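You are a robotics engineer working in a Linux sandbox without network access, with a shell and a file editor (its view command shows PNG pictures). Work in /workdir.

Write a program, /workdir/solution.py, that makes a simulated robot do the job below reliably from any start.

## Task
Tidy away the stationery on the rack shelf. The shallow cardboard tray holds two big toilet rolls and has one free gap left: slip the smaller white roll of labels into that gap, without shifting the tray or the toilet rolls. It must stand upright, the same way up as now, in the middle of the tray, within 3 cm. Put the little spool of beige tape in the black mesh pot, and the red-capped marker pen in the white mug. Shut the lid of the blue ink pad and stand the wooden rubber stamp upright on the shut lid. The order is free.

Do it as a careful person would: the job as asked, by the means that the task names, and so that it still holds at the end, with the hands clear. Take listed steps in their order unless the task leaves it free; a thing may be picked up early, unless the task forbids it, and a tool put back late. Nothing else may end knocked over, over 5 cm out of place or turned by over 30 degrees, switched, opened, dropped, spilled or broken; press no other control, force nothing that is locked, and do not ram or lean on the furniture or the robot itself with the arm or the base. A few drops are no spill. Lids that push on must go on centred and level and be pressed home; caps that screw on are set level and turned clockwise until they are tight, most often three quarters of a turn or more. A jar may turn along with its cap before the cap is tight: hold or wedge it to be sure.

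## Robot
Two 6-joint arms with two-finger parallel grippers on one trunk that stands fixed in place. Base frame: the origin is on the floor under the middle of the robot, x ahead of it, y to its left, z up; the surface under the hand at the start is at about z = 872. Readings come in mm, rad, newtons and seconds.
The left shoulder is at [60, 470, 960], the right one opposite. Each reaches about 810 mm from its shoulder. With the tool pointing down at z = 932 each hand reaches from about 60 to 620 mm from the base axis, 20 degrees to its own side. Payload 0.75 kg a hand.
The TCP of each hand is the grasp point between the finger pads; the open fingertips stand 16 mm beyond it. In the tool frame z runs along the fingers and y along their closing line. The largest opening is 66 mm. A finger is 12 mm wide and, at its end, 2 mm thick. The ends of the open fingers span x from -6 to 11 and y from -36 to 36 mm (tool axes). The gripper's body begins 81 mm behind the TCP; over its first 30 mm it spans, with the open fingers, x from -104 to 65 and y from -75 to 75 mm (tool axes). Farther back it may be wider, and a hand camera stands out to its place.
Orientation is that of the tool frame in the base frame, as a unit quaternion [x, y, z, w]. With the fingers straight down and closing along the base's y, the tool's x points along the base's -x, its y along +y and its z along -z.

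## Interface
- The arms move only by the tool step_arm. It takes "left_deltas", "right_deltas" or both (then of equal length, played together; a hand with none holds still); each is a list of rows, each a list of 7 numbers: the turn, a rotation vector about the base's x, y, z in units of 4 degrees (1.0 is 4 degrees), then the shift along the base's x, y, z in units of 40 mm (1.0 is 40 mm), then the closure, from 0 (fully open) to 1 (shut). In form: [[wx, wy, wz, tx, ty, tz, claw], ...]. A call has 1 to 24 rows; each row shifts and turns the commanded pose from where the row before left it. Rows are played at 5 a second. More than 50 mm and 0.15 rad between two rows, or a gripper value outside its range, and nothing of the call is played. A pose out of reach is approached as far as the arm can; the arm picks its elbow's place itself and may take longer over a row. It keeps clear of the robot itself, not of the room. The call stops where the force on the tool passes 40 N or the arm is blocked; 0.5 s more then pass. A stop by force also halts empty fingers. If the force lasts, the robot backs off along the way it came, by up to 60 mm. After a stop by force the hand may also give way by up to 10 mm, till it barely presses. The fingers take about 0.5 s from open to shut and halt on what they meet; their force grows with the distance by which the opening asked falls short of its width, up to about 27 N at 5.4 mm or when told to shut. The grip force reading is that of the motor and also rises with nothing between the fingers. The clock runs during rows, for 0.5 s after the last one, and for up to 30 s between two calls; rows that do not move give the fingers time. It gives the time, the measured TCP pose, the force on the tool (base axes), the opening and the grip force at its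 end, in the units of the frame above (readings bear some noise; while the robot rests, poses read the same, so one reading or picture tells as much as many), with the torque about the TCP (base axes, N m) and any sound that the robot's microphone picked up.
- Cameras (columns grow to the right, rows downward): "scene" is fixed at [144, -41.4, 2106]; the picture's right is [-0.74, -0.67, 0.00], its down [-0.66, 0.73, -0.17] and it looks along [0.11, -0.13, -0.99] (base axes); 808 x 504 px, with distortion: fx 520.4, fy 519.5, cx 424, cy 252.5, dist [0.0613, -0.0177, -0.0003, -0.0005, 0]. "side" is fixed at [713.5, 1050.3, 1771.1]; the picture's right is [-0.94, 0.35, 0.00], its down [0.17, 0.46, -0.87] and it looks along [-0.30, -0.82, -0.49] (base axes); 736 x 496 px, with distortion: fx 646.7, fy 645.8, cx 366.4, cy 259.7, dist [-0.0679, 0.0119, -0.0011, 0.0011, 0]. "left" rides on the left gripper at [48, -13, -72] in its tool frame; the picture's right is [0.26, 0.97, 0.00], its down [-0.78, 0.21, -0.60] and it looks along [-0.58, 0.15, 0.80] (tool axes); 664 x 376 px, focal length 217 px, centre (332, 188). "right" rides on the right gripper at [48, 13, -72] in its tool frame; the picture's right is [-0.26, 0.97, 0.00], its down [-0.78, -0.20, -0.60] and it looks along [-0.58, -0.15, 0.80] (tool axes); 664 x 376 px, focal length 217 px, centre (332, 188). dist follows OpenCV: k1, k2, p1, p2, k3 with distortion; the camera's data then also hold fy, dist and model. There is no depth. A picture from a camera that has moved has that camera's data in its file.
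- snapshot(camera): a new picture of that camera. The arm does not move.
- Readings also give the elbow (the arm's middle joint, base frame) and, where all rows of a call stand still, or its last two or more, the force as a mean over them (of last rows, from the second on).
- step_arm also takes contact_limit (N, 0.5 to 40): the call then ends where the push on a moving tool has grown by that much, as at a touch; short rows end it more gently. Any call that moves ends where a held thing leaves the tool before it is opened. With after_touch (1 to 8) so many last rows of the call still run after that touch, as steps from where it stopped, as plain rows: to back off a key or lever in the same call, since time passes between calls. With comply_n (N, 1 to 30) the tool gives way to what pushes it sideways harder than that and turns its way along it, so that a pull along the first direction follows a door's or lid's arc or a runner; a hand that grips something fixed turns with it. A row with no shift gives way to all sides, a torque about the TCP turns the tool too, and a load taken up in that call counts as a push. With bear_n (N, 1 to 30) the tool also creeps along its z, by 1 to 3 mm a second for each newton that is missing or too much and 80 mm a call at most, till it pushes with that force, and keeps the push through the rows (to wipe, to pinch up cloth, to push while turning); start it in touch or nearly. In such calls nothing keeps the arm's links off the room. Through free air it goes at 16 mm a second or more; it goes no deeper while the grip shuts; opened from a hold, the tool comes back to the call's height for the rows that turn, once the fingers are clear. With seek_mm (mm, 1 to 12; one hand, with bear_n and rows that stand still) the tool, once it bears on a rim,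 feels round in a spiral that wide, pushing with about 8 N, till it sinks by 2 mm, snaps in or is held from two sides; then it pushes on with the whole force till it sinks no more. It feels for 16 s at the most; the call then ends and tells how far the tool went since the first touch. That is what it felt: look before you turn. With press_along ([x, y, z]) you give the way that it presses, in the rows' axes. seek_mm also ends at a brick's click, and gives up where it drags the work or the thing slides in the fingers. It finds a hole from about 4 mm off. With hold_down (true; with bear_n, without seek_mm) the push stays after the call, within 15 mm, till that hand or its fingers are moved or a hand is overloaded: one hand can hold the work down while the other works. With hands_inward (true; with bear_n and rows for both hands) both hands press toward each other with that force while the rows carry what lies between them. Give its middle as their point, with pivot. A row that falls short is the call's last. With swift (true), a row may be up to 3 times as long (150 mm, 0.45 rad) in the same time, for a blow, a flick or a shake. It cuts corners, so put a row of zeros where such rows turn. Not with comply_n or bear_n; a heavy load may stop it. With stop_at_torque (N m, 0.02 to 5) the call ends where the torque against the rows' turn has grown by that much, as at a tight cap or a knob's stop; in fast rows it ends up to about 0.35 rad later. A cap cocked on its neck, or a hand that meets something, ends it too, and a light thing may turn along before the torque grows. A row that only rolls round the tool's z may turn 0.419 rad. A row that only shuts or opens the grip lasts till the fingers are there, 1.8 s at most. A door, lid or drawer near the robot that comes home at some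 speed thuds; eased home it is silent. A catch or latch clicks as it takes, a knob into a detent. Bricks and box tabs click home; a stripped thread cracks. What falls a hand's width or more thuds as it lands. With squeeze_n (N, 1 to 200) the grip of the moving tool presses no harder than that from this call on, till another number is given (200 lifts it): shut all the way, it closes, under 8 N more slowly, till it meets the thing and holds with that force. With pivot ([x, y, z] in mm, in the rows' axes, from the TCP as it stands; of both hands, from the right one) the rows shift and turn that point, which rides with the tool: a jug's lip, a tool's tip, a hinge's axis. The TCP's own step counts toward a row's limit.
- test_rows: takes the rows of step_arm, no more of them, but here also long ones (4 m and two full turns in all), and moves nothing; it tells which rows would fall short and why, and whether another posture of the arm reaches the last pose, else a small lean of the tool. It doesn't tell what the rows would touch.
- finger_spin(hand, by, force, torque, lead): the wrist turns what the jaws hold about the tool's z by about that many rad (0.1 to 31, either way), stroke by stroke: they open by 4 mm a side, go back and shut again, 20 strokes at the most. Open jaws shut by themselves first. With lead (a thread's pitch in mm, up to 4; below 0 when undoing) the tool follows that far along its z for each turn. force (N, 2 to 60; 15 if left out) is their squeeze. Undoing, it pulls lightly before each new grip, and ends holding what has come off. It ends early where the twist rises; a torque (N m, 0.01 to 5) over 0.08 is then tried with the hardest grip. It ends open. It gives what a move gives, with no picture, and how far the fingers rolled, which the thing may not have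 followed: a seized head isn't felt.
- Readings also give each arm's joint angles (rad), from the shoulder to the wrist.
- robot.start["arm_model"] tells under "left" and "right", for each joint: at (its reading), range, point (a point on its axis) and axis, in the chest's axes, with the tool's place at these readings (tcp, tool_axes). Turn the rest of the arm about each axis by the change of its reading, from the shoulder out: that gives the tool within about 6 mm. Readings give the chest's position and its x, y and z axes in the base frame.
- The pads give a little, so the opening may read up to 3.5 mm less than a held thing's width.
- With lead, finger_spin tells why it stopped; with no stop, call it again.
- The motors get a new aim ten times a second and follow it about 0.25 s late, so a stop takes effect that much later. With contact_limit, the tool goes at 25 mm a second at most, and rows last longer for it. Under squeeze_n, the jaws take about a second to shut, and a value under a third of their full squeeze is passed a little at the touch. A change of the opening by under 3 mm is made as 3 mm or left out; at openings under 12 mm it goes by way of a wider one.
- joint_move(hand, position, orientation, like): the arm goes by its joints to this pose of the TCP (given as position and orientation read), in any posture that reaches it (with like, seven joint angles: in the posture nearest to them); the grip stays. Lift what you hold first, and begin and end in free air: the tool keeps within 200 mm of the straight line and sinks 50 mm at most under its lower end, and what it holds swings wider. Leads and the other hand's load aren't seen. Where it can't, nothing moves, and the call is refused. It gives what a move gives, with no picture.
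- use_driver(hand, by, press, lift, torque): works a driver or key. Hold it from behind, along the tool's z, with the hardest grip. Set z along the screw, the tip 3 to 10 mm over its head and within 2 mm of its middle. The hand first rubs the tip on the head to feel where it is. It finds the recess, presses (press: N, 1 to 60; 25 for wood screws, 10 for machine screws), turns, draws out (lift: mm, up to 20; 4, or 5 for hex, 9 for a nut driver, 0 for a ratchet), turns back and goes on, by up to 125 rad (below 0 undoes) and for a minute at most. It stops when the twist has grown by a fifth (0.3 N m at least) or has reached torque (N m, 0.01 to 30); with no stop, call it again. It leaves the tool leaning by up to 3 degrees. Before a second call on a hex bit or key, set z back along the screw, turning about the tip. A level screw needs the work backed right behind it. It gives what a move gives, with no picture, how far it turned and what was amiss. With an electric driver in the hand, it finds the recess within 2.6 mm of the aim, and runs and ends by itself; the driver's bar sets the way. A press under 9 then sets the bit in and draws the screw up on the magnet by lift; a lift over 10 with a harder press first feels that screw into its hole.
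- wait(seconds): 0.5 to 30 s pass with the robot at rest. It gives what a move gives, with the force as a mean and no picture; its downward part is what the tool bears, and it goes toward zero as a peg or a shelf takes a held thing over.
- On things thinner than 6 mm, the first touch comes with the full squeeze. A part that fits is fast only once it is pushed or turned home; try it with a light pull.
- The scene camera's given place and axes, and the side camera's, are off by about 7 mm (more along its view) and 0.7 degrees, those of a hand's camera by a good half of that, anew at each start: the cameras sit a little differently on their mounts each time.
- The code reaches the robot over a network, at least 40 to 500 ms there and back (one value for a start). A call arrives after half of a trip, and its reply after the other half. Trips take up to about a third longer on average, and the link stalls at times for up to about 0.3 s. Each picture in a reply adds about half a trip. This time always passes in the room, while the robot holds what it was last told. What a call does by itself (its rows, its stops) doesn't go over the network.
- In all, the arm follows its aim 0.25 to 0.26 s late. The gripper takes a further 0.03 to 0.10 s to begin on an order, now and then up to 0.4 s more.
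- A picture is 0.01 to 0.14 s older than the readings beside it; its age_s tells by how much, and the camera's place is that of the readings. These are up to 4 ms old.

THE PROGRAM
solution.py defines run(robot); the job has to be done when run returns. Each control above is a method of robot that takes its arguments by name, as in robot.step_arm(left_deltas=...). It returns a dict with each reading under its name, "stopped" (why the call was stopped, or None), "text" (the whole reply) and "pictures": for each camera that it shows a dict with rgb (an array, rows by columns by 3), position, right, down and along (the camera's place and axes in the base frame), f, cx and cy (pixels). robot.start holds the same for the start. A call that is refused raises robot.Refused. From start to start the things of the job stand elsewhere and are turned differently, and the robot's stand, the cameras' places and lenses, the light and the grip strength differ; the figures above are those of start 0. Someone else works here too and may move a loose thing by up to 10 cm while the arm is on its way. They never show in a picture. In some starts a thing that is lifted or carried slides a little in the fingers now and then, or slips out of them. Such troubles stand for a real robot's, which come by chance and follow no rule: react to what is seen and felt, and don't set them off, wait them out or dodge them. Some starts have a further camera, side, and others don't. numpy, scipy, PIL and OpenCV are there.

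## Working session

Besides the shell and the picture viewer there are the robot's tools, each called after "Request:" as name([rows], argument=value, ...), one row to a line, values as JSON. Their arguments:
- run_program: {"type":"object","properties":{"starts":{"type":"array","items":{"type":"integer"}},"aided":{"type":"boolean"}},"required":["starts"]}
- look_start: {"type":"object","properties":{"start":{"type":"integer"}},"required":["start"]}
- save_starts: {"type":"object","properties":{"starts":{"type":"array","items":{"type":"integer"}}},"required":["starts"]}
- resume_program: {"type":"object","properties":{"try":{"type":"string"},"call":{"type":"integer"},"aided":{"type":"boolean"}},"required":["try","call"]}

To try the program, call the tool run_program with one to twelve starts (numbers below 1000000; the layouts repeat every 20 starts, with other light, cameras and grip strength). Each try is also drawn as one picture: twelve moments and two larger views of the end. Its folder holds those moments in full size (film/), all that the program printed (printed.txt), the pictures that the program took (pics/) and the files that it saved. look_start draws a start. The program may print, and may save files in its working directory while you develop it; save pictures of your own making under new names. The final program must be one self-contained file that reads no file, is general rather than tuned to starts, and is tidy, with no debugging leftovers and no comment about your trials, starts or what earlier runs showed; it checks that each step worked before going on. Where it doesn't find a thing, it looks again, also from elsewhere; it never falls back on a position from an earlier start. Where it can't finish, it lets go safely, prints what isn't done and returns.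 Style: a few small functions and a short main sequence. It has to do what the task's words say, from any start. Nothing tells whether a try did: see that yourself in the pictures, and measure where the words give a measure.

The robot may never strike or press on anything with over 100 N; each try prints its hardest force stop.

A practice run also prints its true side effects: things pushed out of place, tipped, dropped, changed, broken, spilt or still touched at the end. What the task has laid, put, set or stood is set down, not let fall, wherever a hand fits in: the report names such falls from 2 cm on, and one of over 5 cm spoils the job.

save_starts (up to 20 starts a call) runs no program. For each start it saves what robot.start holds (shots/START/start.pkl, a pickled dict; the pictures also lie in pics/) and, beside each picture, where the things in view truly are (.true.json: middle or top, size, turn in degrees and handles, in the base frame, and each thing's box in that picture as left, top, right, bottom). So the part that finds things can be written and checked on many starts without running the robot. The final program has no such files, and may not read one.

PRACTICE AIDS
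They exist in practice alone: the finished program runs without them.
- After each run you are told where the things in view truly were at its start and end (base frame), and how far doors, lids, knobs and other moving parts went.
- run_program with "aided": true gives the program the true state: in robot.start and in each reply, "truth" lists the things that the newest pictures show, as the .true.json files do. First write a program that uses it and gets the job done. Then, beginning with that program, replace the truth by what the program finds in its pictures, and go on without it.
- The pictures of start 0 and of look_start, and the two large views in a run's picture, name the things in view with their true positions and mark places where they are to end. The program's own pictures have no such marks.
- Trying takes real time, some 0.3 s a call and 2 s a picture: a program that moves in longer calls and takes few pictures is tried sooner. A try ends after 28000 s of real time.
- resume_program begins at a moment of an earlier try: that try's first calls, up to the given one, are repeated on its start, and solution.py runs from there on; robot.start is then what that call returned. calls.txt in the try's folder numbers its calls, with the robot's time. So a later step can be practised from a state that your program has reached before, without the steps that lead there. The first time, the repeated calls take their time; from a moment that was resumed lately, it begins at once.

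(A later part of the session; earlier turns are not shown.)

Request:
run_program(starts=[17,121,123,126,129,131,134,136], aided=true)

```text
start 17: the program ran to its end; ended at 757 s after 335 calls; force stops 0; side effects: none; picture: runs/025_start17/film.png
truly, at the start (base frame, mm): label roll middle [330.0, -280.0, 898.0], turned -90.0 degrees; delivery tray top [470.0, -250.0, 876.0], turned -90.0 degrees; tape roll on its spool middle [320.0, -180.0, 893.0], turned -90.0 degrees; pen pot middle [550.0, -30.0, 921.0], turned -90.0 degrees; marker pen middle [340.0, -450.0, 881.0], turned -90.0 degrees; mug middle [510.0, -508.0, 919.0], turned -90.0 degrees; ink pad lid middle [433.0, 30.0, 916.0], turned to 100.2 degrees (shut 0.0, open 180.0); rubber stamp middle [300.0, -80.0, 911.0], turned -90.0 degrees; ink pad middle [384.0, 30.0, 879.0], turned -90.0 degrees; toilet roll middle [470.0, -160.0, 925.0], turned -90.0 degrees; toilet roll middle [470.0, -340.0, 925.0], turned -90.0 degrees; cardboard tray middle [470.0, -250.0, 887.0], turned -90.0 degrees; family pad pack middle [619.0, 285.0, 924.0], turned -93.0 degrees
truly, at the end (base frame, mm): label roll middle [454.0, -251.0, 902.0], turned 105.0 degrees; tape roll on its spool middle [547.0, -39.0, 897.0], turned -92.0 degrees; pen pot middle [550.0, -30.0, 921.0], turned -90.0 degrees; marker pen middle [512.0, -471.0, 946.0], turned -101.0 degrees; mug middle [510.0, -508.0, 919.0], turned -90.0 degrees; ink pad lid middle [383.0, 30.0, 887.0], turned to -0.0 degrees (shut 0.0, open 180.0); rubber stamp middle [377.0, 30.0, 928.0], turned 90.0 degrees; ink pad middle [383.0, 30.0, 879.0], turned -90.0 degrees; toilet roll middle [470.0, -340.0, 925.0], turned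 -90.0 degrees; cardboard tray middle [470.0, -250.0, 887.0], turned -90.0 degrees; toilet roll middle [470.0, -160.0, 925.0], turned -90.0 degrees; family pad pack middle [619.0, 285.0, 924.0], turned -93.0 degrees
truly, parts that move: ink pad lid turns from 0 (shut) to 180 (open) degrees: 100.2 at the start, -0 to 100.2 on the way, -0 at the end; bench scale tare button slides from 0 (shut) to 2 (open) mm: -0 at the start, -0 to -0 on the way, -0 at the end; scanner power switch turns from -10 (shut) to 10 (open) degrees: -10 at the start, -10 to -10 on the way, -10 at the end; black flask flip lid turns from 0 (shut) to 125 (open) degrees: 0.5 at the start, 0.5 to 0.5 on the way, 0.5 at the end; black flask lock ring turns from 0 (shut) to 120 (open) degrees: 0 at the start, 0 to 0 on the way, 0 at the end
[35] DROP label [ 311. -292.  940.]; [38] the label roll has slipped out of the fingers; [38] the label roll has to be taken again; [128] DROP tape  [550. -28. 964.]; [131] the tape spool has slipped out of the fingers; [131] the tape spool has to be taken again; [182] DROP stamp [ 385.   33. 1028.]; [185] the stamp has slipped out of the fingers; [185] the stamp has to be taken again; [200] the stamp has moved; [266] DROP marke [ 408. -414. 1042.]; [269] the marker pen has slipped out of the fingers; [269] the marker pen has to be taken again; [335] all done | real 1133

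start 121: the program ran to its end; ended at 794 s after 373 calls; force stops 0; side effects: none; picture: runs/025_start121/film.png
truly, at the start (base frame, mm): label roll middle [266.0, -322.0, 898.0], turned -175.0 degrees; delivery tray top [470.0, -282.0, 876.0], turned -90.0 degrees; tape roll on its spool middle [341.0, -112.0, 893.0], turned 55.0 degrees; pen pot middle [537.0, -21.0, 921.0], turned -53.0 degrees; marker pen middle [387.0, -517.0, 881.0], turned -22.0 degrees; mug middle [569.0, -531.0, 919.0], turned -52.0 degrees; ink pad lid middle [346.0, 79.0, 916.0], turned to 100.2 degrees (shut 0.0, open 180.0); rubber stamp middle [426.0, -100.0, 911.0], turned 9.0 degrees; ink pad middle [367.0, 123.0, 879.0], turned 154.0 degrees; toilet roll middle [470.0, -192.0, 925.0], turned -90.0 degrees; toilet roll middle [470.0, -372.0, 925.0], turned -90.0 degrees; cardboard tray middle [470.0, -282.0, 887.0], turned -90.0 degrees; family pad pack middle [619.0, 253.0, 924.0], turned -93.0 degrees
truly, at the end (base frame, mm): label roll middle [458.0, -282.0, 902.0], turned -125.0 degrees; delivery tray top [470.0, -282.0, 876.0], turned -90.0 degrees; tape roll on its spool middle [539.0, -27.0, 896.0], turned 50.0 degrees; pen pot middle [537.0, -22.0, 921.0], turned -53.0 degrees; marker pen middle [562.0, -499.0, 946.0], turned 77.0 degrees; mug middle [569.0, -531.0, 919.0], turned -52.0 degrees; ink pad lid middle [370.0, 128.0, 887.0], turned to -0.0 degrees (shut 0.0, open 180.0); rubber stamp middle [371.0, 128.0, 928.0], turned 106.0 degrees; ink pad middle [370.0, 128.0, 879.0], turned 153.0 degrees; toilet roll middle [470.0, -372.0, 925.0], turned -90.0 degrees; cardboard tray middle [470.0, -282.0, 887.0], turned -90.0 degrees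; toilet roll middle [470.0, -192.0, 925.0], turned -90.0 degrees
truly, parts that move: ink pad lid turns from 0 (shut) to 180 (open) degrees: 100.2 at the start, -0 to 180 on the way, -0 at the end; bench scale tare button slides from 0 (shut) to 2 (open) mm: -0 at the start, -0 to -0 on the way, -0 at the end; scanner power switch turns from -10 (shut) to 10 (open) degrees: -10 at the start, -10 to -10 on the way, -10 at the end
[39] DROP label [ 336. -349. 1065.]; [42] the label roll has slipped out of the fingers; [42] the label roll has to be taken again; [110] DROP tape  [ 512.   45. 1044.]; [113] the tape spool has slipped out of the fingers; [113] the tape spool has to be taken again; [173] the ink pad is not to be seen; [237] DROP stamp [ 430. -103.  985.]; [240] the stamp has slipped out of the fingers; [240] the stamp has to be taken again; [311] DROP marke [ 568. -533. 1073.]; [314] the marker pen has slipped out of the fingers; [314] the marker pen has to be taken again; [373] all done | real 1346

start 123: the program ran to its end; ended at 686 s after 275 calls; force stops 0; side effects: none; picture: runs/025_start123/film.png
truly, at the start (base frame, mm): label roll middle [284.0, -342.0, 898.0], turned 8.0 degrees; delivery tray top [470.0, -306.0, 876.0], turned -90.0 degrees; tape roll on its spool middle [270.0, -183.0, 893.0], turned -169.0 degrees; pen pot middle [546.0, -46.0, 921.0], turned 151.0 degrees; marker pen middle [293.0, -632.0, 881.0], turned 53.0 degrees; mug middle [556.0, -637.0, 919.0], turned -67.0 degrees; ink pad lid middle [423.0, 112.0, 916.0], turned to 100.2 degrees (shut 0.0, open 180.0); rubber stamp middle [271.0, -89.0, 911.0], turned -5.0 degrees; ink pad middle [376.0, 124.0, 879.0], turned -105.0 degrees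; toilet roll middle [470.0, -216.0, 925.0], turned -90.0 degrees; toilet roll middle [470.0, -396.0, 925.0], turned -90.0 degrees; cardboard tray middle [470.0, -306.0, 887.0], turned -90.0 degrees; day pad pack middle [660.0, -306.0, 914.0], turned -87.0 degrees; long pad pack middle [659.0, -163.0, 913.0], turned -92.0 degrees
truly, at the end (base frame, mm): label roll middle [455.0, -308.0, 902.0], turned 120.0 degrees; tape roll on its spool middle [550.0, -53.0, 896.0], turned -179.0 degrees; pen pot middle [546.0, -46.0, 921.0], turned 151.0 degrees; marker pen middle [549.0, -638.0, 945.0], turned 82.0 degrees; mug middle [556.0, -637.0, 919.0], turned -67.0 degrees; ink pad lid middle [376.0, 124.0, 887.0], turned to -0.0 degrees (shut 0.0, open 180.0); rubber stamp middle [379.0, 123.0, 928.0], turned 125.0 degrees; ink pad middle [376.0, 124.0, 879.0], turned -105.0 degrees; toilet roll middle [470.0, -396.0, 925.0], turned -90.0 degrees; cardboard tray middle [470.0, -306.0, 887.0], turned -90.0 degrees; toilet roll middle [470.0, -216.0, 925.0], turned -90.0 degrees
truly, parts that move: ink pad lid turns from 0 (shut) to 180 (open) degrees: 100.2 at the start, -0 to 100.2 on the way, -0 at the end; bench scale tare button slides from 0 (shut) to 2 (open) mm: -0 at the start, -0 to -0 on the way, -0 at the end; scanner power switch turns from -10 (shut) to 10 (open) degrees: -10 at the start, -10 to -10 on the way, -10 at the end
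[36] DROP label [ 268. -348.  941.]; [39] the label roll has slipped out of the fingers; [39] the label roll has to be taken again; [126] DROP tape  [549. -40. 984.]; [129] the tape spool has slipped out of the fingers; [129] the tape spool has to be taken again; [173] DROP stamp [ 278.  -92. 1035.]; [176] the stamp has slipped out of the fingers; [176] the stamp has to be taken again; [247] DROP marke [ 562. -617. 1111.]; [250] the marker pen has slipped out of the fingers; [250] the marker pen has to be taken again; [275] all done | real 1110

start 126: the program ran to its end; ended at 651 s after 268 calls; force stops 0; side effects: label roll was dropped, not set down; label roll was let fall 7 cm into its place; picture: runs/025_start126/film.png
truly, at the start (base frame, mm): label roll middle [340.0, -343.0, 898.0], turned 94.0 degrees; delivery tray top [470.0, -314.0, 876.0], turned -90.0 degrees; tape roll on its spool middle [274.0, -203.0, 893.0], turned 38.0 degrees; pen pot middle [540.0, -62.0, 921.0], turned -112.0 degrees; marker pen middle [405.0, -551.0, 881.0], turned -83.0 degrees; mug middle [497.0, -558.0, 919.0], turned 109.0 degrees; ink pad lid middle [358.0, 71.0, 916.0], turned to 100.2 degrees (shut 0.0, open 180.0); rubber stamp middle [303.0, -54.0, 911.0], turned 4.0 degrees; ink pad middle [367.0, 23.0, 879.0], turned 11.0 degrees; toilet roll middle [470.0, -224.0, 925.0], turned -90.0 degrees; toilet roll middle [470.0, -404.0, 925.0], turned -90.0 degrees; cardboard tray middle [470.0, -314.0, 887.0], turned -90.0 degrees; day pad pack middle [660.0, -314.0, 914.0], turned -87.0 degrees; long pad pack middle [659.0, -171.0, 913.0], turned -92.0 degrees
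truly, at the end (base frame, mm): label roll middle [454.0, -313.0, 902.0], turned -114.0 degrees; delivery tray top [470.0, -314.0, 876.0], turned -90.0 degrees; tape roll on its spool middle [538.0, -69.0, 896.0], turned -75.0 degrees; pen pot middle [540.0, -62.0, 921.0], turned -112.0 degrees; marker pen middle [503.0, -558.0, 976.0], turned -78.0 degrees; mug middle [497.0, -558.0, 919.0], turned 109.0 degrees; ink pad lid middle [369.0, 20.0, 887.0], turned to -0.0 degrees (shut 0.0, open 180.0); rubber stamp middle [370.0, 21.0, 928.0], turned 13.0 degrees; ink pad middle [369.0, 20.0, 879.0], turned 11.0 degrees; toilet roll middle [470.0, -404.0, 925.0], turned -90.0 degrees; cardboard tray middle [470.0, -314.0, 887.0], turned -90.0 degrees; toilet roll middle [470.0, -224.0, 925.0], turned -90.0 degrees
truly, parts that move: ink pad lid turns from 0 (shut) to 180 (open) degrees: 100.2 at the start, -0 to 100.2 on the way, -0 at the end; bench scale tare button slides from 0 (shut) to 2 (open) mm: -0 at the start, -0 to -0 on the way, -0 at the end; scanner power switch turns from -10 (shut) to 10 (open) degrees: -10 at the start, -10 to -10 on the way, -10 at the end
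[35] DROP label [ 400. -324. 1038.]; [38] the label roll has slipped out of the fingers; [38] the label roll has to be taken again; [103] DROP tape  [ 282. -196. 1050.]; [106] the tape spool has slipped out of the fingers; [106] the tape spool has to be taken again; [241] DROP marke [ 478. -519. 1061.]; [244] the marker pen has slipped out of the fingers; [244] the marker pen has to be taken again; [268] all done | real 1042

start 129: the program ran to its end; ended at 1423 s after 446 calls; force stops 0; side effects: stamp tipped; stamp is still touched; stamp was dropped, not set down; picture: runs/025_start129/film.png
truly, at the start (base frame, mm): label roll middle [351.0, -288.0, 898.0], turned 152.0 degrees; delivery tray top [488.0, -250.0, 876.0], turned -90.0 degrees; tape roll on its spool middle [292.0, -182.0, 893.0], turned -174.0 degrees; pen pot middle [536.0, -17.0, 921.0], turned -125.0 degrees; marker pen middle [312.0, -447.0, 881.0], turned -171.0 degrees; mug middle [476.0, -497.0, 919.0], turned 29.0 degrees; ink pad lid middle [379.0, -1.0, 916.0], turned to 100.2 degrees (shut 0.0, open 180.0); rubber stamp middle [244.0, 1.0, 911.0], turned -93.0 degrees; ink pad middle [355.0, 42.0, 879.0], turned -151.0 degrees; toilet roll middle [488.0, -160.0, 925.0], turned -90.0 degrees; toilet roll middle [488.0, -340.0, 925.0], turned -90.0 degrees; cardboard tray middle [488.0, -250.0, 887.0], turned -90.0 degrees; family pad pack middle [637.0, 285.0, 924.0], turned -93.0 degrees
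truly, at the end (base frame, mm): label roll middle [472.0, -247.0, 902.0], turned 90.0 degrees; delivery tray top [488.0, -250.0, 876.0], turned -90.0 degrees; tape roll on its spool middle [531.0, -32.0, 901.0], turned 7.0 degrees; pen pot middle [534.0, -21.0, 921.0], turned -125.0 degrees; marker pen middle [461.0, -508.0, 946.0], turned 41.0 degrees; mug middle [476.0, -497.0, 919.0], turned 29.0 degrees; ink pad lid middle [355.0, 43.0, 887.0], turned to -0.0 degrees (shut 0.0, open 180.0); rubber stamp middle [171.0, -36.0, 849.0], turned -175.0 degrees; ink pad middle [355.0, 43.0, 879.0], turned -151.0 degrees; toilet roll middle [488.0, -340.0, 925.0], turned -90.0 degrees; cardboard tray middle [488.0, -250.0, 887.0], turned -90.0 degrees; toilet roll middle [488.0, -160.0, 925.0], turned -90.0 degrees; family pad pack middle [637.0, 285.0, 924.0], turned -93.0 degrees
truly, parts that move: ink pad lid turns from 0 (shut) to 180 (open) degrees: 100.2 at the start, -0 to 100.2 on the way, -0 at the end; bench scale tare button slides from 0 (shut) to 2 (open) mm: -0 at the start, -0 to -0 on the way, -0 at the end; scanner power switch turns from -10 (shut) to 10 (open) degrees: -10 at the start, -10 to -10 on the way, -10 at the end; soap pump slides from 0 (shut) to 13 (open) mm: -0 at the start, -0 to -0 on the way, -0 at the end
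[37] DROP label [ 323. -291.  978.]; [40] the label roll has slipped out of the fingers; [40] the label roll has to be taken again; [121] DROP tape  [ 532.  -14. 1075.]; [124] the tape spool has slipped out of the fingers; [124] the tape spool has to be taken again; [172] DROP stamp [ 273.  -10. 1074.]; [175] the stamp has slipped out of the fingers; [175] the stamp has to be taken again; [254] not found: stamp; [273] DROP marke [ 419. -435. 1061.]; [276] the marker pen has slipped out of the fingers; [276] the marker pen has to be taken again; [443] not found: stamp; [446] not done: the stamp is not on the lid | real 2117

start 131: the program ran to its end; ended at 5597 s after 925 calls; force stops 0; side effects: label roll tipped; tape roll on the floor; label roll was dropped, not set down; label roll was let fall 12 cm into its place; picture: runs/025_start131/film.png
truly, at the start (base frame, mm): label roll middle [288.0, -326.0, 898.0], turned -5.0 degrees; delivery tray top [470.0, -287.0, 876.0], turned -90.0 degrees; tape roll on its spool middle [279.0, -206.0, 893.0], turned 46.0 degrees; pen pot middle [554.0, -54.0, 921.0], turned -63.0 degrees; marker pen middle [386.0, -529.0, 881.0], turned -160.0 degrees; mug middle [630.0, -514.0, 919.0], turned 95.0 degrees; ink pad lid middle [464.0, 118.0, 916.0], turned to 100.2 degrees (shut 0.0, open 180.0); rubber stamp middle [340.0, -110.0, 911.0], turned -168.0 degrees; ink pad middle [510.0, 137.0, 879.0], turned 112.0 degrees; toilet roll middle [470.0, -197.0, 925.0], turned -90.0 degrees; toilet roll middle [470.0, -377.0, 925.0], turned -90.0 degrees; cardboard tray middle [470.0, -287.0, 887.0], turned -90.0 degrees
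truly, at the end (base frame, mm): label roll middle [433.0, -290.0, 909.0], turned 150.0 degrees; tape roll on its spool middle [723.0, 1338.0, 20.0], turned -41.0 degrees; pen pot middle [554.0, -55.0, 921.0], turned -63.0 degrees; marker pen middle [665.0, -500.0, 891.0], turned -42.0 degrees; mug middle [630.0, -514.0, 919.0], turned 95.0 degrees; ink pad lid middle [511.0, 136.0, 887.0], turned to -0.0 degrees (shut 0.0, open 180.0); rubber stamp middle [517.0, 139.0, 928.0], turned 180.0 degrees; ink pad middle [511.0, 136.0, 879.0], turned 112.0 degrees; toilet roll middle [471.0, -379.0, 925.0], turned -91.0 degrees; cardboard tray middle [470.0, -288.0, 887.0], turned -90.0 degrees; toilet roll middle [469.0, -197.0, 925.0], turned -91.0 degrees
truly, parts that move: ink pad lid turns from 0 (shut) to 180 (open) degrees: 100.2 at the start, -0 to 100.3 on the way, -0 at the end; bench scale tare button slides from 0 (shut) to 2 (open) mm: -0 at the start, -0 to -0 on the way, -0 at the end; scanner power switch turns from -10 (shut) to 10 (open) degrees: -10 at the start, -10 to -10 on the way, -10 at the end
 taken again; [474] DROP marke [ 669. -462. 1075.]; [477] the marker pen has slipped out of the fingers; [477] the marker pen has to be taken again; [516] not found: marker pen; [597] no clear view of the label roll; [682] no safe way to take the label roll; [766] no safe way to take the label roll; [774] no safe way to take the label roll; [822] no safe way to take the label roll; [907] not found: tape spool; [919] no safe way to take the marker pen; [921] no safe way to take the marker pen; [922] no safe way to take the marker pen; [923] no safe way to take the marker pen; [924] no safe way to take the marker pen; [925] not done: the label roll is not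 in the gap; the tape is not in the pot | real 7439

start 134: the program ran to its end; ended at 1017 s after 476 calls; force stops 8, the hardest at 58 N; side effects: stamp tipped; stamp was dropped, not set down; label roll was dropped, not set down; label roll was let fall 7 cm into its place; picture: runs/025_start134/film.png
truly, at the start (base frame, mm): label roll middle [293.0, -306.0, 898.0], turned 34.0 degrees; delivery tray top [457.0, -262.0, 876.0], turned -95.0 degrees; tape roll on its spool middle [318.0, -171.0, 893.0], turned -159.0 degrees; pen pot middle [526.0, -30.0, 921.0], turned -90.0 degrees; marker pen middle [393.0, -521.0, 881.0], turned -172.0 degrees; mug middle [559.0, -592.0, 919.0], turned -133.0 degrees; ink pad lid middle [317.0, 70.0, 916.0], turned to 100.2 degrees (shut 0.0, open 180.0); rubber stamp middle [303.0, -81.0, 911.0], turned -76.0 degrees; ink pad middle [357.0, 98.0, 879.0], turned 125.0 degrees; toilet roll middle [464.0, -172.0, 925.0], turned -95.0 degrees; toilet roll middle [450.0, -352.0, 925.0], turned -95.0 degrees; cardboard tray middle [457.0, -262.0, 887.0], turned -95.0 degrees; family pad pack middle [595.0, 285.0, 924.0], turned -93.0 degrees; day pad pack middle [636.0, -250.0, 914.0], turned -87.0 degrees
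truly, at the end (base frame, mm): label roll middle [441.0, -261.0, 902.0], turned 34.0 degrees; delivery tray top [457.0, -262.0, 876.0], turned -95.0 degrees; tape roll on its spool middle [521.0, -23.0, 896.0], turned -81.0 degrees; pen pot middle [526.0, -30.0, 921.0], turned -90.0 degrees; marker pen middle [621.0, -486.0, 881.0], turned -147.0 degrees; mug middle [559.0, -592.0, 919.0], turned -133.0 degrees; ink pad lid middle [357.0, 97.0, 887.0], turned to -0.0 degrees (shut 0.0, open 180.0); rubber stamp middle [329.0, 274.0, 888.0], turned 52.0 degrees; ink pad middle [357.0, 97.0, 879.0], turned 124.0 degrees; toilet roll middle [450.0, -352.0, 925.0], turned -95.0 degrees; cardboard tray middle [457.0, -262.0, 887.0], turned -95.0 degrees; toilet roll middle [464.0, -172.0, 925.0], turned -95.0 degrees; family pad pack middle [595.0, 285.0, 924.0], turned -93.0 degrees
truly, parts that move: ink pad lid turns from 0 (shut) to 180 (open) degrees: 100.2 at the start, -0 to 100.2 on the way, -0 at the end; bench scale tare button slides from 0 (shut) to 2 (open) mm: -0 at the start, -0 to -0 on the way, -0 at the end; scanner power switch turns from -10 (shut) to 10 (open) degrees: -10 at the start, -10 to -10 on the way, -10 at the end; black flask flip lid turns from 0 (shut) to 125 (open) degrees: 0.5 at the start, 0.5 to 0.5 on the way, 0.5 at the end; green flask flip lid turns from 0 (shut) to 125 (open) degrees: 0.6 at the start, 0.6 to 0.6 on the way, 0.6 at the end; black flask lock ring turns from 0 (shut) to 120 (open) degrees: 0 at the start, 0 to 0 on the way, 0 at the end
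e way to take the marker pen; [378] stopped in row 3 (left hand): at 48 N (the readings are from after the; [398] stopped in row 4 (left hand): at 51 N (the readings are from after the; [418] stopped in row 3 (left hand): at 41 N (the readings are from after the; [439] stopped in row 3 (left hand): at 53 N (the readings are from after the; [458] stopped in row 2 (left hand): at 58 N (the readings are from after the; [469] no safe way to take the marker pen; [472] no safe way to take the marker pen; [473] no safe way to take the marker pen; [474] no safe way to take the marker pen; [475] no safe way to take the marker pen; [476] not done: the stamp is not on the lid; the pen is not in the mug | real 1396

start 136: the program ran to its end; ended at 1082 s after 350 calls; force stops 0; side effects: label roll was dropped, not set down; label roll was let fall 13 cm into its place; picture: runs/025_start136/film.png
truly, at the start (base frame, mm): label roll middle [295.0, -281.0, 898.0], turned 67.0 degrees; delivery tray top [448.0, -250.0, 876.0], turned -90.0 degrees; tape roll on its spool middle [283.0, -173.0, 893.0], turned -163.0 degrees; pen pot middle [528.0, -30.0, 921.0], turned -90.0 degrees; marker pen middle [324.0, -415.0, 881.0], turned 96.0 degrees; mug middle [583.0, -497.0, 919.0], turned 142.0 degrees; ink pad lid middle [478.0, 81.0, 916.0], turned to 100.2 degrees (shut 0.0, open 180.0); rubber stamp middle [288.0, 33.0, 911.0], turned 76.0 degrees; ink pad middle [430.0, 90.0, 879.0], turned -101.0 degrees; toilet roll middle [448.0, -160.0, 925.0], turned -90.0 degrees; toilet roll middle [448.0, -340.0, 925.0], turned -90.0 degrees; cardboard tray middle [448.0, -250.0, 887.0], turned -90.0 degrees; family pad pack middle [597.0, 285.0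, 924.0], turned -93.0 degrees; day pad pack middle [638.0, -250.0, 914.0], turned -87.0 degrees
truly, at the end (base frame, mm): label roll middle [430.0, -249.0, 902.0], turned 126.0 degrees; tape roll on its spool middle [521.0, -30.0, 896.0], turned -62.0 degrees; pen pot middle [527.0, -31.0, 921.0], turned -90.0 degrees; marker pen middle [646.0, -526.0, 880.0], turned 51.0 degrees; mug middle [583.0, -497.0, 919.0], turned 142.0 degrees; ink pad lid middle [430.0, 90.0, 887.0], turned to -0.0 degrees (shut 0.0, open 180.0); rubber stamp middle [434.0, 90.0, 928.0], turned 112.0 degrees; ink pad middle [430.0, 90.0, 879.0], turned -101.0 degrees; toilet roll middle [448.0, -339.0, 925.0], turned -90.0 degrees; cardboard tray middle [448.0, -248.0, 887.0], turned -90.0 degrees; toilet roll middle [450.0, -157.0, 925.0], turned -89.0 degrees; family pad pack middle [597.0, 285.0, 924.0], turned -93.0 degrees
truly, parts that move: ink pad lid turns from 0 (shut) to 180 (open) degrees: 100.2 at the start, -0 to 100.2 on the way, -0 at the end; bench scale tare button slides from 0 (shut) to 2 (open) mm: -0 at the start, -0 to -0 on the way, -0 at the end; scanner power switch turns from -10 (shut) to 10 (open) degrees: -10 at the start, -10 to -10 on the way, -10 at the end
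roll has to be taken again; [118] DROP tape  [523. -25. 968.]; [121] the tape spool has slipped out of the fingers; [121] the tape spool has to be taken again; [166] DROP stamp [ 304.   27. 1058.]; [169] the stamp has slipped out of the fingers; [169] the stamp has to be taken again; [243] DROP marke [ 612. -577. 1040.]; [246] the marker pen has slipped out of the fingers; [246] the marker pen has to be taken again; [285] not found: marker pen; [343] no safe way to take the marker pen; [345] no safe way to take the marker pen; [347] no safe way to take the marker pen; [348] no safe way to take the marker pen; [349] no safe way to take the marker pen; [350] not done: the pen is not in the mug | real 1750
```

```bash
cd /workdir && ls && ls my && wc -l src/*.py && cat build.sh
```

```text
__pycache__
at.py
bench.py
build.sh
cache.py
cal1.py
cal2.py
cal3.py
cal4.py
cor.py
dbg_tail.py
dev.py
e1.py
e2.py
ed.py
ev.py
fr.py
fr2.py
fr3.py
fr4.py
hint.py
id1.py
id2.py
id3.py
id4.py
id5.py
id6.py
inhand.py
my
nud.py
off.py
pb.py
pb2.py
pb3.py
pics
plot.py
pm.py
pm2.py
probe_head.py
r1.py
r2.py
r3.py
replay.py
runs
seek.py
shots
smoke.py
solution.py
src
start0
t1.py
t10.py
t11.py
t2.py
t3.py
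t4.py
t5.py
t6.py
t7.py
t8.py
t9.py
tr.py
X0.pkl
X3.pkl
X9.pkl
a.jpg
a.png
a.txt
b.txt
c.txt
cor.pkl
d.txt
d1.py
fr3.png
id_007_start3.png
id_007_start9.png
lag.npy
m.png
mode.py
mode_drop.py
mode_pad.py
mode_resume.py
o0
o1
o1.txt
o2
o2.txt
o3
o9
pb_n1.txt
rec_009_start0.npy
rec_009_start1.npy
rec_009_start3.npy
rec_010_start2.npy
rec_010_start4.npy
rec_010_start5.npy
rec_010_start6.npy
rec_010_start7.npy
rec_010_start8.npy
right.png
scene0.png
scene12.png
scene18.png
scene6.png
src_v15
src_v24
views.pkl
  252 src/a_shapes.py
  138 src/b1_vision.py
   32 src/b2_filter.py
   80 src/c_arm_model.py
  166 src/d_arm.py
  238 src/e_world.py
  166 src/f_handling.py
  229 src/g_job.py
 1301 total
#!/bin/bash
# build.sh -> final solution.py ; build.sh dbg -> with the development tail
cd /workdir
cat src/[a-z]*.py > solution.py
[ "$1" = dbg ] && cat dbg_tail.py >> solution.py
python -m py_compile solution.py && wc -l solution.py
```

```bash
cd /workdir && cat src/g_job.py src/f_handling.py
```

```text
# ---------------------------------------------------------------- the job

def labels_are_in_gap(world):
    for thing in (*world.rolls, world.labels):
        world.inspect(thing)
    pose = np.linalg.inv(world.pose(world.tray)) @ world.pose(world.labels)
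    return np.hypot(*pose[:2, 3]) < 27 and pose[2, 3] < 10 and pose[2, 2] > 0.98


def put_labels_in_gap(world):
    """One finger goes into the core. The roll comes in from the side where the gap widens."""
    def goal(values, _):
        return world.pose(world.tray) @ frame((0, 17, 4.5), about_z(values[0])), 0
    grasps = [all_round(pinch((-1.2, side * 22, 40), 0, depth=16)) for side in (-1, 1)]
    direction = UP + 0.3 * world.pose(world.tray)[:3, 1]
    Errand(world, world.labels, world.rolls[0], grasps, 38, 24, goal, [(-np.pi, np.pi)], direction).run()


def holds(world, container, thing, shows_in):
    """Whether a thing is not to be seen on the shelf, while it shows in the container at the pose in view."""
    for _ in range(2):
        if not thing.missing:
            return False
        thing.stowed = False
        arm = world.inspect(container)
        pose = np.linalg.inv(arm.camera()) @ world.pose(container)
        if thing.missing and shows_in(pose):
            thing.stowed = True
            return True
    return False


def stow(world, thing, container, grasps, opening, width, stem, least_fall):
    """Lower a thing into a container as far as the hand fits. `stem(grasp)` is the frame at its lower end."""
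    def goal(values, grasp):
        yaw, lean_x, lean_y, x, y, fall = values
        foot = world.pose(container)[:3, 3] + (x, y, container.hollow[1] + 1 + fall)
        pose = frame(foot, spin((lean_x, lean_y, 0)) @ about_z(yaw)) @ np.linalg.inv(stem(grasp))
        return pose, 0.6 * fall + 2 * max(fall - 38, 0) + 12 * np.hypot(lean_x, lean_y) + 0.3 * np.hypot(x, y)
    bounds = [(-np.pi, np.pi), (-0.35, 0.35), (-0.35, 0.35), (-14, 14), (-14, 14), (least_fall, 46)]
    Errand(world, thing, container, grasps, opening, width, goal, bounds, touches_down=least_fall < 5).run()
    thing.missing = True


def tape_is_in_pot(world):
    bottom = lathe((30, 10), (30, 35))
    return holds(world, world.pot, world.tape, lambda pot: world.view.area(placed(pot, bottom), BEIGE) > 500)


def put_tape_in_pot(world):
    """The spool is held by its upper pin, so that the fingers follow it into the pot."""
    grasps = [all_round(pinch((0, 0, 32 + 5 * np.cos(tilt) + 5 * np.sin(tilt)), 0, tilt), 10 * tilt)
              for tilt in np.array([10, 20, 30, 40]) * DEG]
    stow(world, world.tape, world.pot, grasps, 18, 6.5, lambda _: np.eye(4), 18)


def pen_is_in_mug(world):
    def sticks_out_of(cup):
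        shifts = box(*3 * [range(-9, 10, 3)]) @ cup[:3, :3].T
        poses = [cup @ frame(10 * UP, about_z(yaw * DEG) @ about_y(lean * DEG)) @ np.linalg.inv(end)
                 for yaw, lean, end in product(ANY_YAW, (3, 12, 21), PEN_ENDS)]
        support, share = np.hstack([Outline(world.view, world.pen, pose, [(world.mug, cup)]).support(shifts)
                                    for pose in poses])
        return (support * (share > 0.12)).max() > 0.42
    return holds(world, world.mug, world.pen, sticks_out_of)


def put_pen_in_mug(world):
    """The pen is taken aslant near one end, so that the other end can hang down; the cap's clip grips badly."""
    def grasp_at(x, tilt, roll, lean):
        pose = frame(PEN_AXIS * UP, about_x(lean)) @ pinch((x, 0, 0), np.pi * (x > 44), tilt, roll, depth=16)
        lowest = placed(pose, np.vstack(finger_hulls(17)))[:, 2].min()
        return pose @ frame((0, 0, (1.5 - lowest) / pose[2, 2])), 8 * roll + 40 * abs(lean) + 7 * (x < 44)
    grasps = [[grasp_at(x, tilt * DEG, roll, lean * DEG) for lean in range(-24, 25, 8)]
              for x, tilt, roll in product((14, 76, -6, 94), (20, 31, 42, 8), (0, np.pi))]
    stow(world, world.pen, world.mug, grasps, 32, 17, lambda grasp: PEN_ENDS[int(grasp[0, 3] < 44)], 2)


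def lid_angle(world):
    return next(angle for angle, parts in PAD_FORMS.items() if parts is world.pad.parts)


def lid_is_shut(world):
    world.search(world.inspect(world.pad), world.pad, 95)
    return lid_angle(world) == SHUT


def approach_pad(world, stroke, bounds, opening):
    """Plan a stroke of the fingers at the ink pad and bring them to its start; returns the arm and the stroke.

    `stroke(values)` gives the tool's poses and their cost, for values within `bounds`."""
    def plan(arm):
        past_all, past_others = risk_meter(world, arm, opening), risk_meter(world, arm, opening, [world.pad])

        def cost(values):
            poses, extra = stroke(values)
            return extra + past_all(way_in(arm, poses[0], PICK_HEIGHTS)) + past_others(poses[::2])
        return *minimise(cost, bounds), arm
    plans = [plan(arm) for arm in world.arms if world.distance(arm, world.pad) < REACH]
    risk, values, arm = min(plans, key=lambda item: item[0], default=(np.inf, None, None))
    if risk > TOO_RISKY:
        raise Setback('no safe way to the ink pad')
    planned = world.pose(world.pad)
    world.use(arm).travel(shifted(stroke(values)[0][0], PICK_HEIGHTS[0] * UP))
    arm.grip(opening)
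    for height in (55, 30, 0):
        arm.settle(shifted(stroke(values)[0][0], height * UP), 12, 2)
        world.watch(arm, world.pad, planned)
    return arm, [arm.chain.within_reach(pose) for pose in stroke(values)[0]]


def raise_lid(world):
    """The open lid is pinched by its side wall and stood upright; the pad comes along toward its place."""
    def stroke(values):
        side, roll, slant, share, turn = values
        pad, axes = world.pose(world.pad), about_x(slant) @ about_z(np.copysign(np.pi / 2, roll))
        grasp = frame((np.copysign(53.2, side), -44, 5.5 - 4.9 * abs(np.sin(slant))) - axes @ (5.3, 0, 16), axes)
        back = between(pad, world.pad_place)
        twist = np.r_[share * back[:2], 2, 0, 0, back[5] + turn]
        poses = [moved(pad, k * twist) @ lid_frame(angle + k * (UPRIGHT - angle)) @ grasp
                 for k in np.linspace(0, 1, 20)]
        return [poses[0] @ frame((0, 0, -14)), *poses], 10 * (1 - share) + 50 * turn ** 2 + 10 * abs(slant)
    angle = lid_angle(world)
    arm, poses = approach_pad(world, stroke, [(-1, 1), (-1, 1), (-0.95, 0.95), (0, 1), (-0.9, 0.9)], 16)
    arm.settle(poses[1], 4)
    before = world.pose(world.pad) @ lid_frame(angle)
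    arm.grip(0)
    arm.follow(poses[2:])
    after = poses[-1] @ np.linalg.inv(poses[1]) @ before @ np.linalg.inv(lid_frame(UPRIGHT))
    world.expect(world.pad, frame((*after[:2, 3], SHELF), about_z(heading_of(after))), (8, 8, 0.3, 0.1, 0.1, 8))
    world.pad.parts = PAD_FORMS[UPRIGHT]
    arm.grip(16)
    arm.line(arm.pose() @ frame((0, 0, -30)), 6)
    arm.withdraw()


def shut_lid(world):
    """The shut fingertips come down behind the lid and lead it round its hinge."""
    def stroke(values):
        tips = [placed(world.pose(world.pad) @ lid_frame(angle), (0, -54, 8)) for angle in np.linspace(122, 0, 21)]
        return [pinch(tip + 5 * np.sin(values[1]) * UP, *values, depth=16) for tip in tips], 20 * values[1]
    if lid_angle(world) == FLAT:
        return raise_lid(world)
    if abs(between(world.pad_place, world.pose(world.pad))[5]) > 26 * DEG and succeeds(raise_lid, world):
        return
    arm, poses = approach_pad(world, stroke, [(-np.pi, np.pi), (0, 0.7), (-np.pi, np.pi)], 0)
    arm.follow(poses)
    arm.line(poses[-1])
    world.pad.parts = PAD_FORMS[SHUT]
    arm.withdraw()


def pad_is_in_place(world):
    if not lid_is_shut(world):
        raise Lost('the lid is not shut')
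    astray = between(world.pad_place, world.pose(world.pad))
    return np.linalg.norm(astray[:3]) < 38 and abs(np.sin(astray[5])) < 0.4


def push_pad_back(world):
    """The open fingers push against one side of the shut pad."""
    def stroke(values):
        side, roll, tilt = values
        pad, heading = world.pose(world.pad), round(side) * np.pi / 2
        facing, back = pad[:3, :3] @ about_z(heading), between(pad, world.pad_place)
        ahead, aside, _ = back[:3] @ facing
        ahead = max(ahead, 10)
        shift = facing @ (ahead, np.clip(aside, -0.4 * ahead, 0.4 * ahead), 0)
        twist = np.r_[shift, 0, 0, np.clip(np.arctan(np.tan(back[5])), -ahead / 150, ahead / 150)]
        tip = about_z(heading) @ (-8 - (36 if round(side) % 2 else 54.5), 0, 7)
        pusher = pinch(tip, heading, tilt, np.pi * (roll > 0), depth=16)
        poses = [moved(pad, share * twist) @ pusher for share in np.linspace(0, 1, 20)]
        return [shifted(poses[0], -16 * facing[:, 0]), *poses], 0.8 * np.linalg.norm(back[:3] - shift)
    arm, poses = approach_pad(world, stroke, [(-2.49, 1.49), (-1, 1), (-0.4, 0.6)], 46)
    before = world.pose(world.pad)
    arm.follow(poses[1:])
    world.expect(world.pad, poses[-1] @ np.linalg.inv(poses[1]) @ before, (8, 8, 0.3, 0.1, 0.1, 8))
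    arm.line(poses[-3])
    arm.withdraw()


def stamp_is_on_lid(world):
    if not lid_is_shut(world):
        raise Setback('the lid is not shut')
    world.inspect(world.stamp)
    pose = np.linalg.inv(world.pose(world.pad)) @ world.pose(world.stamp)
    return np.hypot(*pose[:2, 3]) < 20 and pose[2, 3] > 8 and pose[2, 2] > 0.98


def stand_stamp_on_lid(world):
    def goal(values, _):
        return world.pose(world.pad) @ frame((0, 0, 17), about_z(values[0])), 4 * abs(np.sin(values[0]))
    grasps = [all_round(pinch((0, 0, 60), 0, tilt, depth=3), 20 * tilt) for tilt in np.arange(0, 85, 12) * DEG]
    Errand(world, world.stamp, world.pad, grasps, 56, 29, goal, [(-np.pi, np.pi)]).run()


STEPS = (('the label roll is not in the gap', labels_are_in_gap, put_labels_in_gap),
         ('the tape is not in the pot', tape_is_in_pot, put_tape_in_pot),
         ('the lid is not shut', lid_is_shut, shut_lid),
         ('the ink pad is out of its place', pad_is_in_place, push_pad_back),
         ('the stamp is not on the lid', stamp_is_on_lid, stand_stamp_on_lid),
         ('the pen is not in the mug', pen_is_in_mug, put_pen_in_mug))


def achieve(world, is_done, do, tries=5):
    """Do a step until a look shows that it is done."""
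    for left in range(tries, -1, -1):
        try:
            if is_done(world):
                return True
            if left:
                do(world)
        except Setback as setback:
            print('setback:', setback)
            world.working.back_off()
            if isinstance(setback, Lost):
                break
    return False


def run(robot):
    world = World(robot)
    succeeds(world.sweep, world.things)
    for _ in ('do', 'make sure'):
        undone = [complaint for complaint, is_done, do in STEPS if not achieve(world, is_done, do)]
    succeeds(world.working.travel, world.working.home)
    print('not done: ' + '; '.join(undone) if undone else 'all done')


# ---------------------------------------------------------------- planning and handling

PICK_HEIGHTS, PLACE_HEIGHTS = (110, 60, 25, 0), (112, 75, 40, 12, 0)
TOO_RISKY, REACH = 90, 800


def pinch(point, heading, tilt=0.0, roll=0.0, depth=11):
    """The tool's pose when a point lies between the pads, `depth` beyond the TCP."""
    axes = tool_axes(heading, tilt, roll)
    return frame(point - axes @ (5.3, 0, depth), axes)


def all_round(pose, cost=0.0):
    return [(frame(axes=about_z(turn * DEG)) @ pose, cost) for turn in range(0, 360, 10)]


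def way_in(arm, pose, heights, direction=UP):
    """Poses that lead down to a pose."""
    return [arm.chain.within_reach(shifted(pose, h * direction)) if h else pose for h in heights]


def risk_meter(world, arm, opening, without=(), load=np.zeros((0, 3))):
    """A function that rates a list of tool poses by how near they come to joint limits and obstacles."""
    hand = gripper_skin(opening)
    obstacles = []
    for thing, pose in world.scene(without) + [(world.rack, frame(SHELF * UP))]:
        corners = placed(pose, np.vstack(thing.hulls()))
        obstacles.append((thing, np.linalg.inv(pose), corners.min(0) - 20, corners.max(0) + 20))

    def risk(poses):
        joints = np.array([arm.solve(pose) for pose in poses])
        beyond = np.maximum(Chain.RANGE[0] - joints, joints - Chain.RANGE[1]).max()
        total = 4 * np.exp(min(beyond / 0.08, 0)) + 2000 * max(beyond, 0) + 2 * np.abs(joints[:, 3]).max()
        total += 200 * (np.abs(np.diff(joints, axis=0)) > 1).any()
        overreach = [arm.chain.overreach(pose) for pose in poses]
        total += 10 * np.exp(min(overreach[-1], 0) / 12) + 10 * max(*overreach, 0)
        points = np.vstack([placed(pose, hand) for pose in poses] + [placed(pose, load) + 8 * UP for pose in poses])
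        gaps = [placed(poses[-1], hand[hand[:, 2] < -10])[:, 2].min() - SHELF]
        low_corner, high_corner = points.min(0), points.max(0)
        for thing, to_thing, low, high in obstacles:
            if (low < high_corner).all() and (high > low_corner).all():
                near = points[points[:, 2] < high[2]]
                near = near[((near > low) & (near < high)).all(1)]
                gaps.append(thing.distance(placed(to_thing, near)).min(initial=30))
        return total + sum(40 * np.exp(-gap / 3) if gap > 0 else 150 - 30 * gap for gap in gaps)
    return risk


def minimise(cost, bounds, start=None):
    best = differential_evolution(cost, bounds, x0=start, seed=0, popsize=max(8, 24 // len(bounds)), tol=0.02,
                                  maxiter=6 * len(bounds), mutation=(0.4, 0.9), recombination=0.85, polish=False)
    return best.fun, best.x


@dataclass
class Errand:
    """Taking a thing to a target and setting it down.

    `grasps` holds families of tool poses in the thing's frame, each pose with a cost; those of a family serve
    equally well for setting down. The fingers open to `opening` round a `width`. `goal(values, grasp)` gives the
    thing's last pose and its cost, for values within `bounds`; the thing comes in against `direction`."""

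    world: World
    thing: Thing
    target: Thing
    grasps: list
    opening: float
    width: float
    goal: callable
    bounds: list
    direction: tuple = (0, 0, 1)
    touches_down: bool = True

    def placing_cost(self, arm, grasp):
        load = placed(np.linalg.inv(grasp), skin(self.thing.hulls(), 7))
        risk = risk_meter(self.world, arm, self.width + 10, [self.thing], load)

        def cost(values):
            pose, extra = self.goal(values, grasp)
            return extra + risk(way_in(arm, pose @ grasp, PLACE_HEIGHTS, np.array(self.direction)))
        return cost

    def choose(self):
        """The arm, the grasp and the goal's values that are best for both ends of the errand."""
        world, picks, best = self.world, [], (2 * TOO_RISKY, None)
        for arm in world.arms:
            if max(world.distance(arm, self.thing), world.distance(arm, self.target)) < REACH:
                risk = risk_meter(world, arm, self.opening, [self.thing])
                for family in self.grasps:
                    costs = [extra + risk(way_in(arm, world.pose(self.thing) @ grasp, PICK_HEIGHTS))
                             for grasp, extra in family]
                    picks.append((min(costs), arm, family[np.argmin(costs)][0]))
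        for cost, arm, grasp in sorted(picks, key=lambda pick: pick[0]):
            if cost < min(best[0] - 8, TOO_RISKY):
                placing, values = minimise(self.placing_cost(arm, grasp), self.bounds)
                if placing < TOO_RISKY and cost + placing < best[0]:
                    best = cost + placing, arm, grasp, values
        if best[1] is None:
            raise Setback(f'no safe way to take the {self.thing.name}')
        return best[1:]

    def pick(self, arm, grasp):
        world, thing = self.world, self.thing
        planned = world.pose(thing)
        world.use(arm).travel(way_in(arm, planned @ grasp, PICK_HEIGHTS)[0])
        for height in PICK_HEIGHTS[1:-1]:
            arm.line(shifted(world.pose(thing) @ grasp, height * UP))
            world.watch(arm, thing, planned)
            if arm.opening > self.opening + 3:
                arm.grip(self.opening)
        arm.land(world.pose(thing) @ grasp)
        world.watch(arm, thing, planned)
        arm.grip(0)
        if abs(arm.opening - self.width) > 4:
            arm.grip(self.opening)
            raise Setback(f'the fingers missed the {thing.name}')
        origin = world.pose(thing)
        world.expect(thing, np.linalg.inv(arm.pose()) @ origin, world.HELD, arm)
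        arm.load, thing.handled = thing, True
        if succeeds(arm.line, shifted(arm.pose(), 15 * UP), 5):
            world.look(arm)
        return origin

    def place(self, arm, values):
        world, direction = self.world, np.array(self.direction)
        world.inspect(self.target)
        planned = world.pose(self.target)
        cost, values = minimise(self.placing_cost(arm, arm.grasp()), self.bounds, values)
        if cost > TOO_RISKY + 20:
            raise Setback(f'no safe way to set the {self.thing.name} down')

        def tool(height):
            return shifted(self.goal(values, arm.grasp())[0] @ arm.grasp(), height * direction)
        world.use(arm).travel(tool(PLACE_HEIGHTS[0]))
        for height in PLACE_HEIGHTS[:-1]:
            arm.settle(tool(height), 12, 2)
            world.watch(arm, self.target, planned)
            if self.placing_cost(arm, arm.grasp())(values) > cost + 40:
                raise Setback(f'the {self.thing.name} has slid in the fingers')
        arm.settle(tool(0), 4, 1.3, (12, 12) if self.touches_down else (10, 5, 5))

    def put_back(self, arm, origin):
        self.world.use(arm).travel(origin @ arm.grasp())
        arm.land(origin @ arm.grasp())

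    def release(self, arm):
        self.world.expect(self.thing, self.world.pose(self.thing), (3, 3, 1.5, 3, 3, 5 if self.thing.key else 0))
        arm.load = None
        arm.grip(self.width + 10)
        succeeds(arm.line, shifted(arm.pose(), 35 * UP), 9)
        arm.back_off()

    def run(self):
        self.world.inspect(self.thing)
        arm, grasp, values = self.choose()
        origin = self.pick(arm, grasp)
        for _ in range(4):
            if arm.load and succeeds(self.place, arm, values):
                return self.release(arm)
        if arm.load:
            succeeds(self.put_back, arm, origin)
        if arm.load:
            self.release(arm)
        raise Setback(f'the {self.thing.name} has to be taken again')
```

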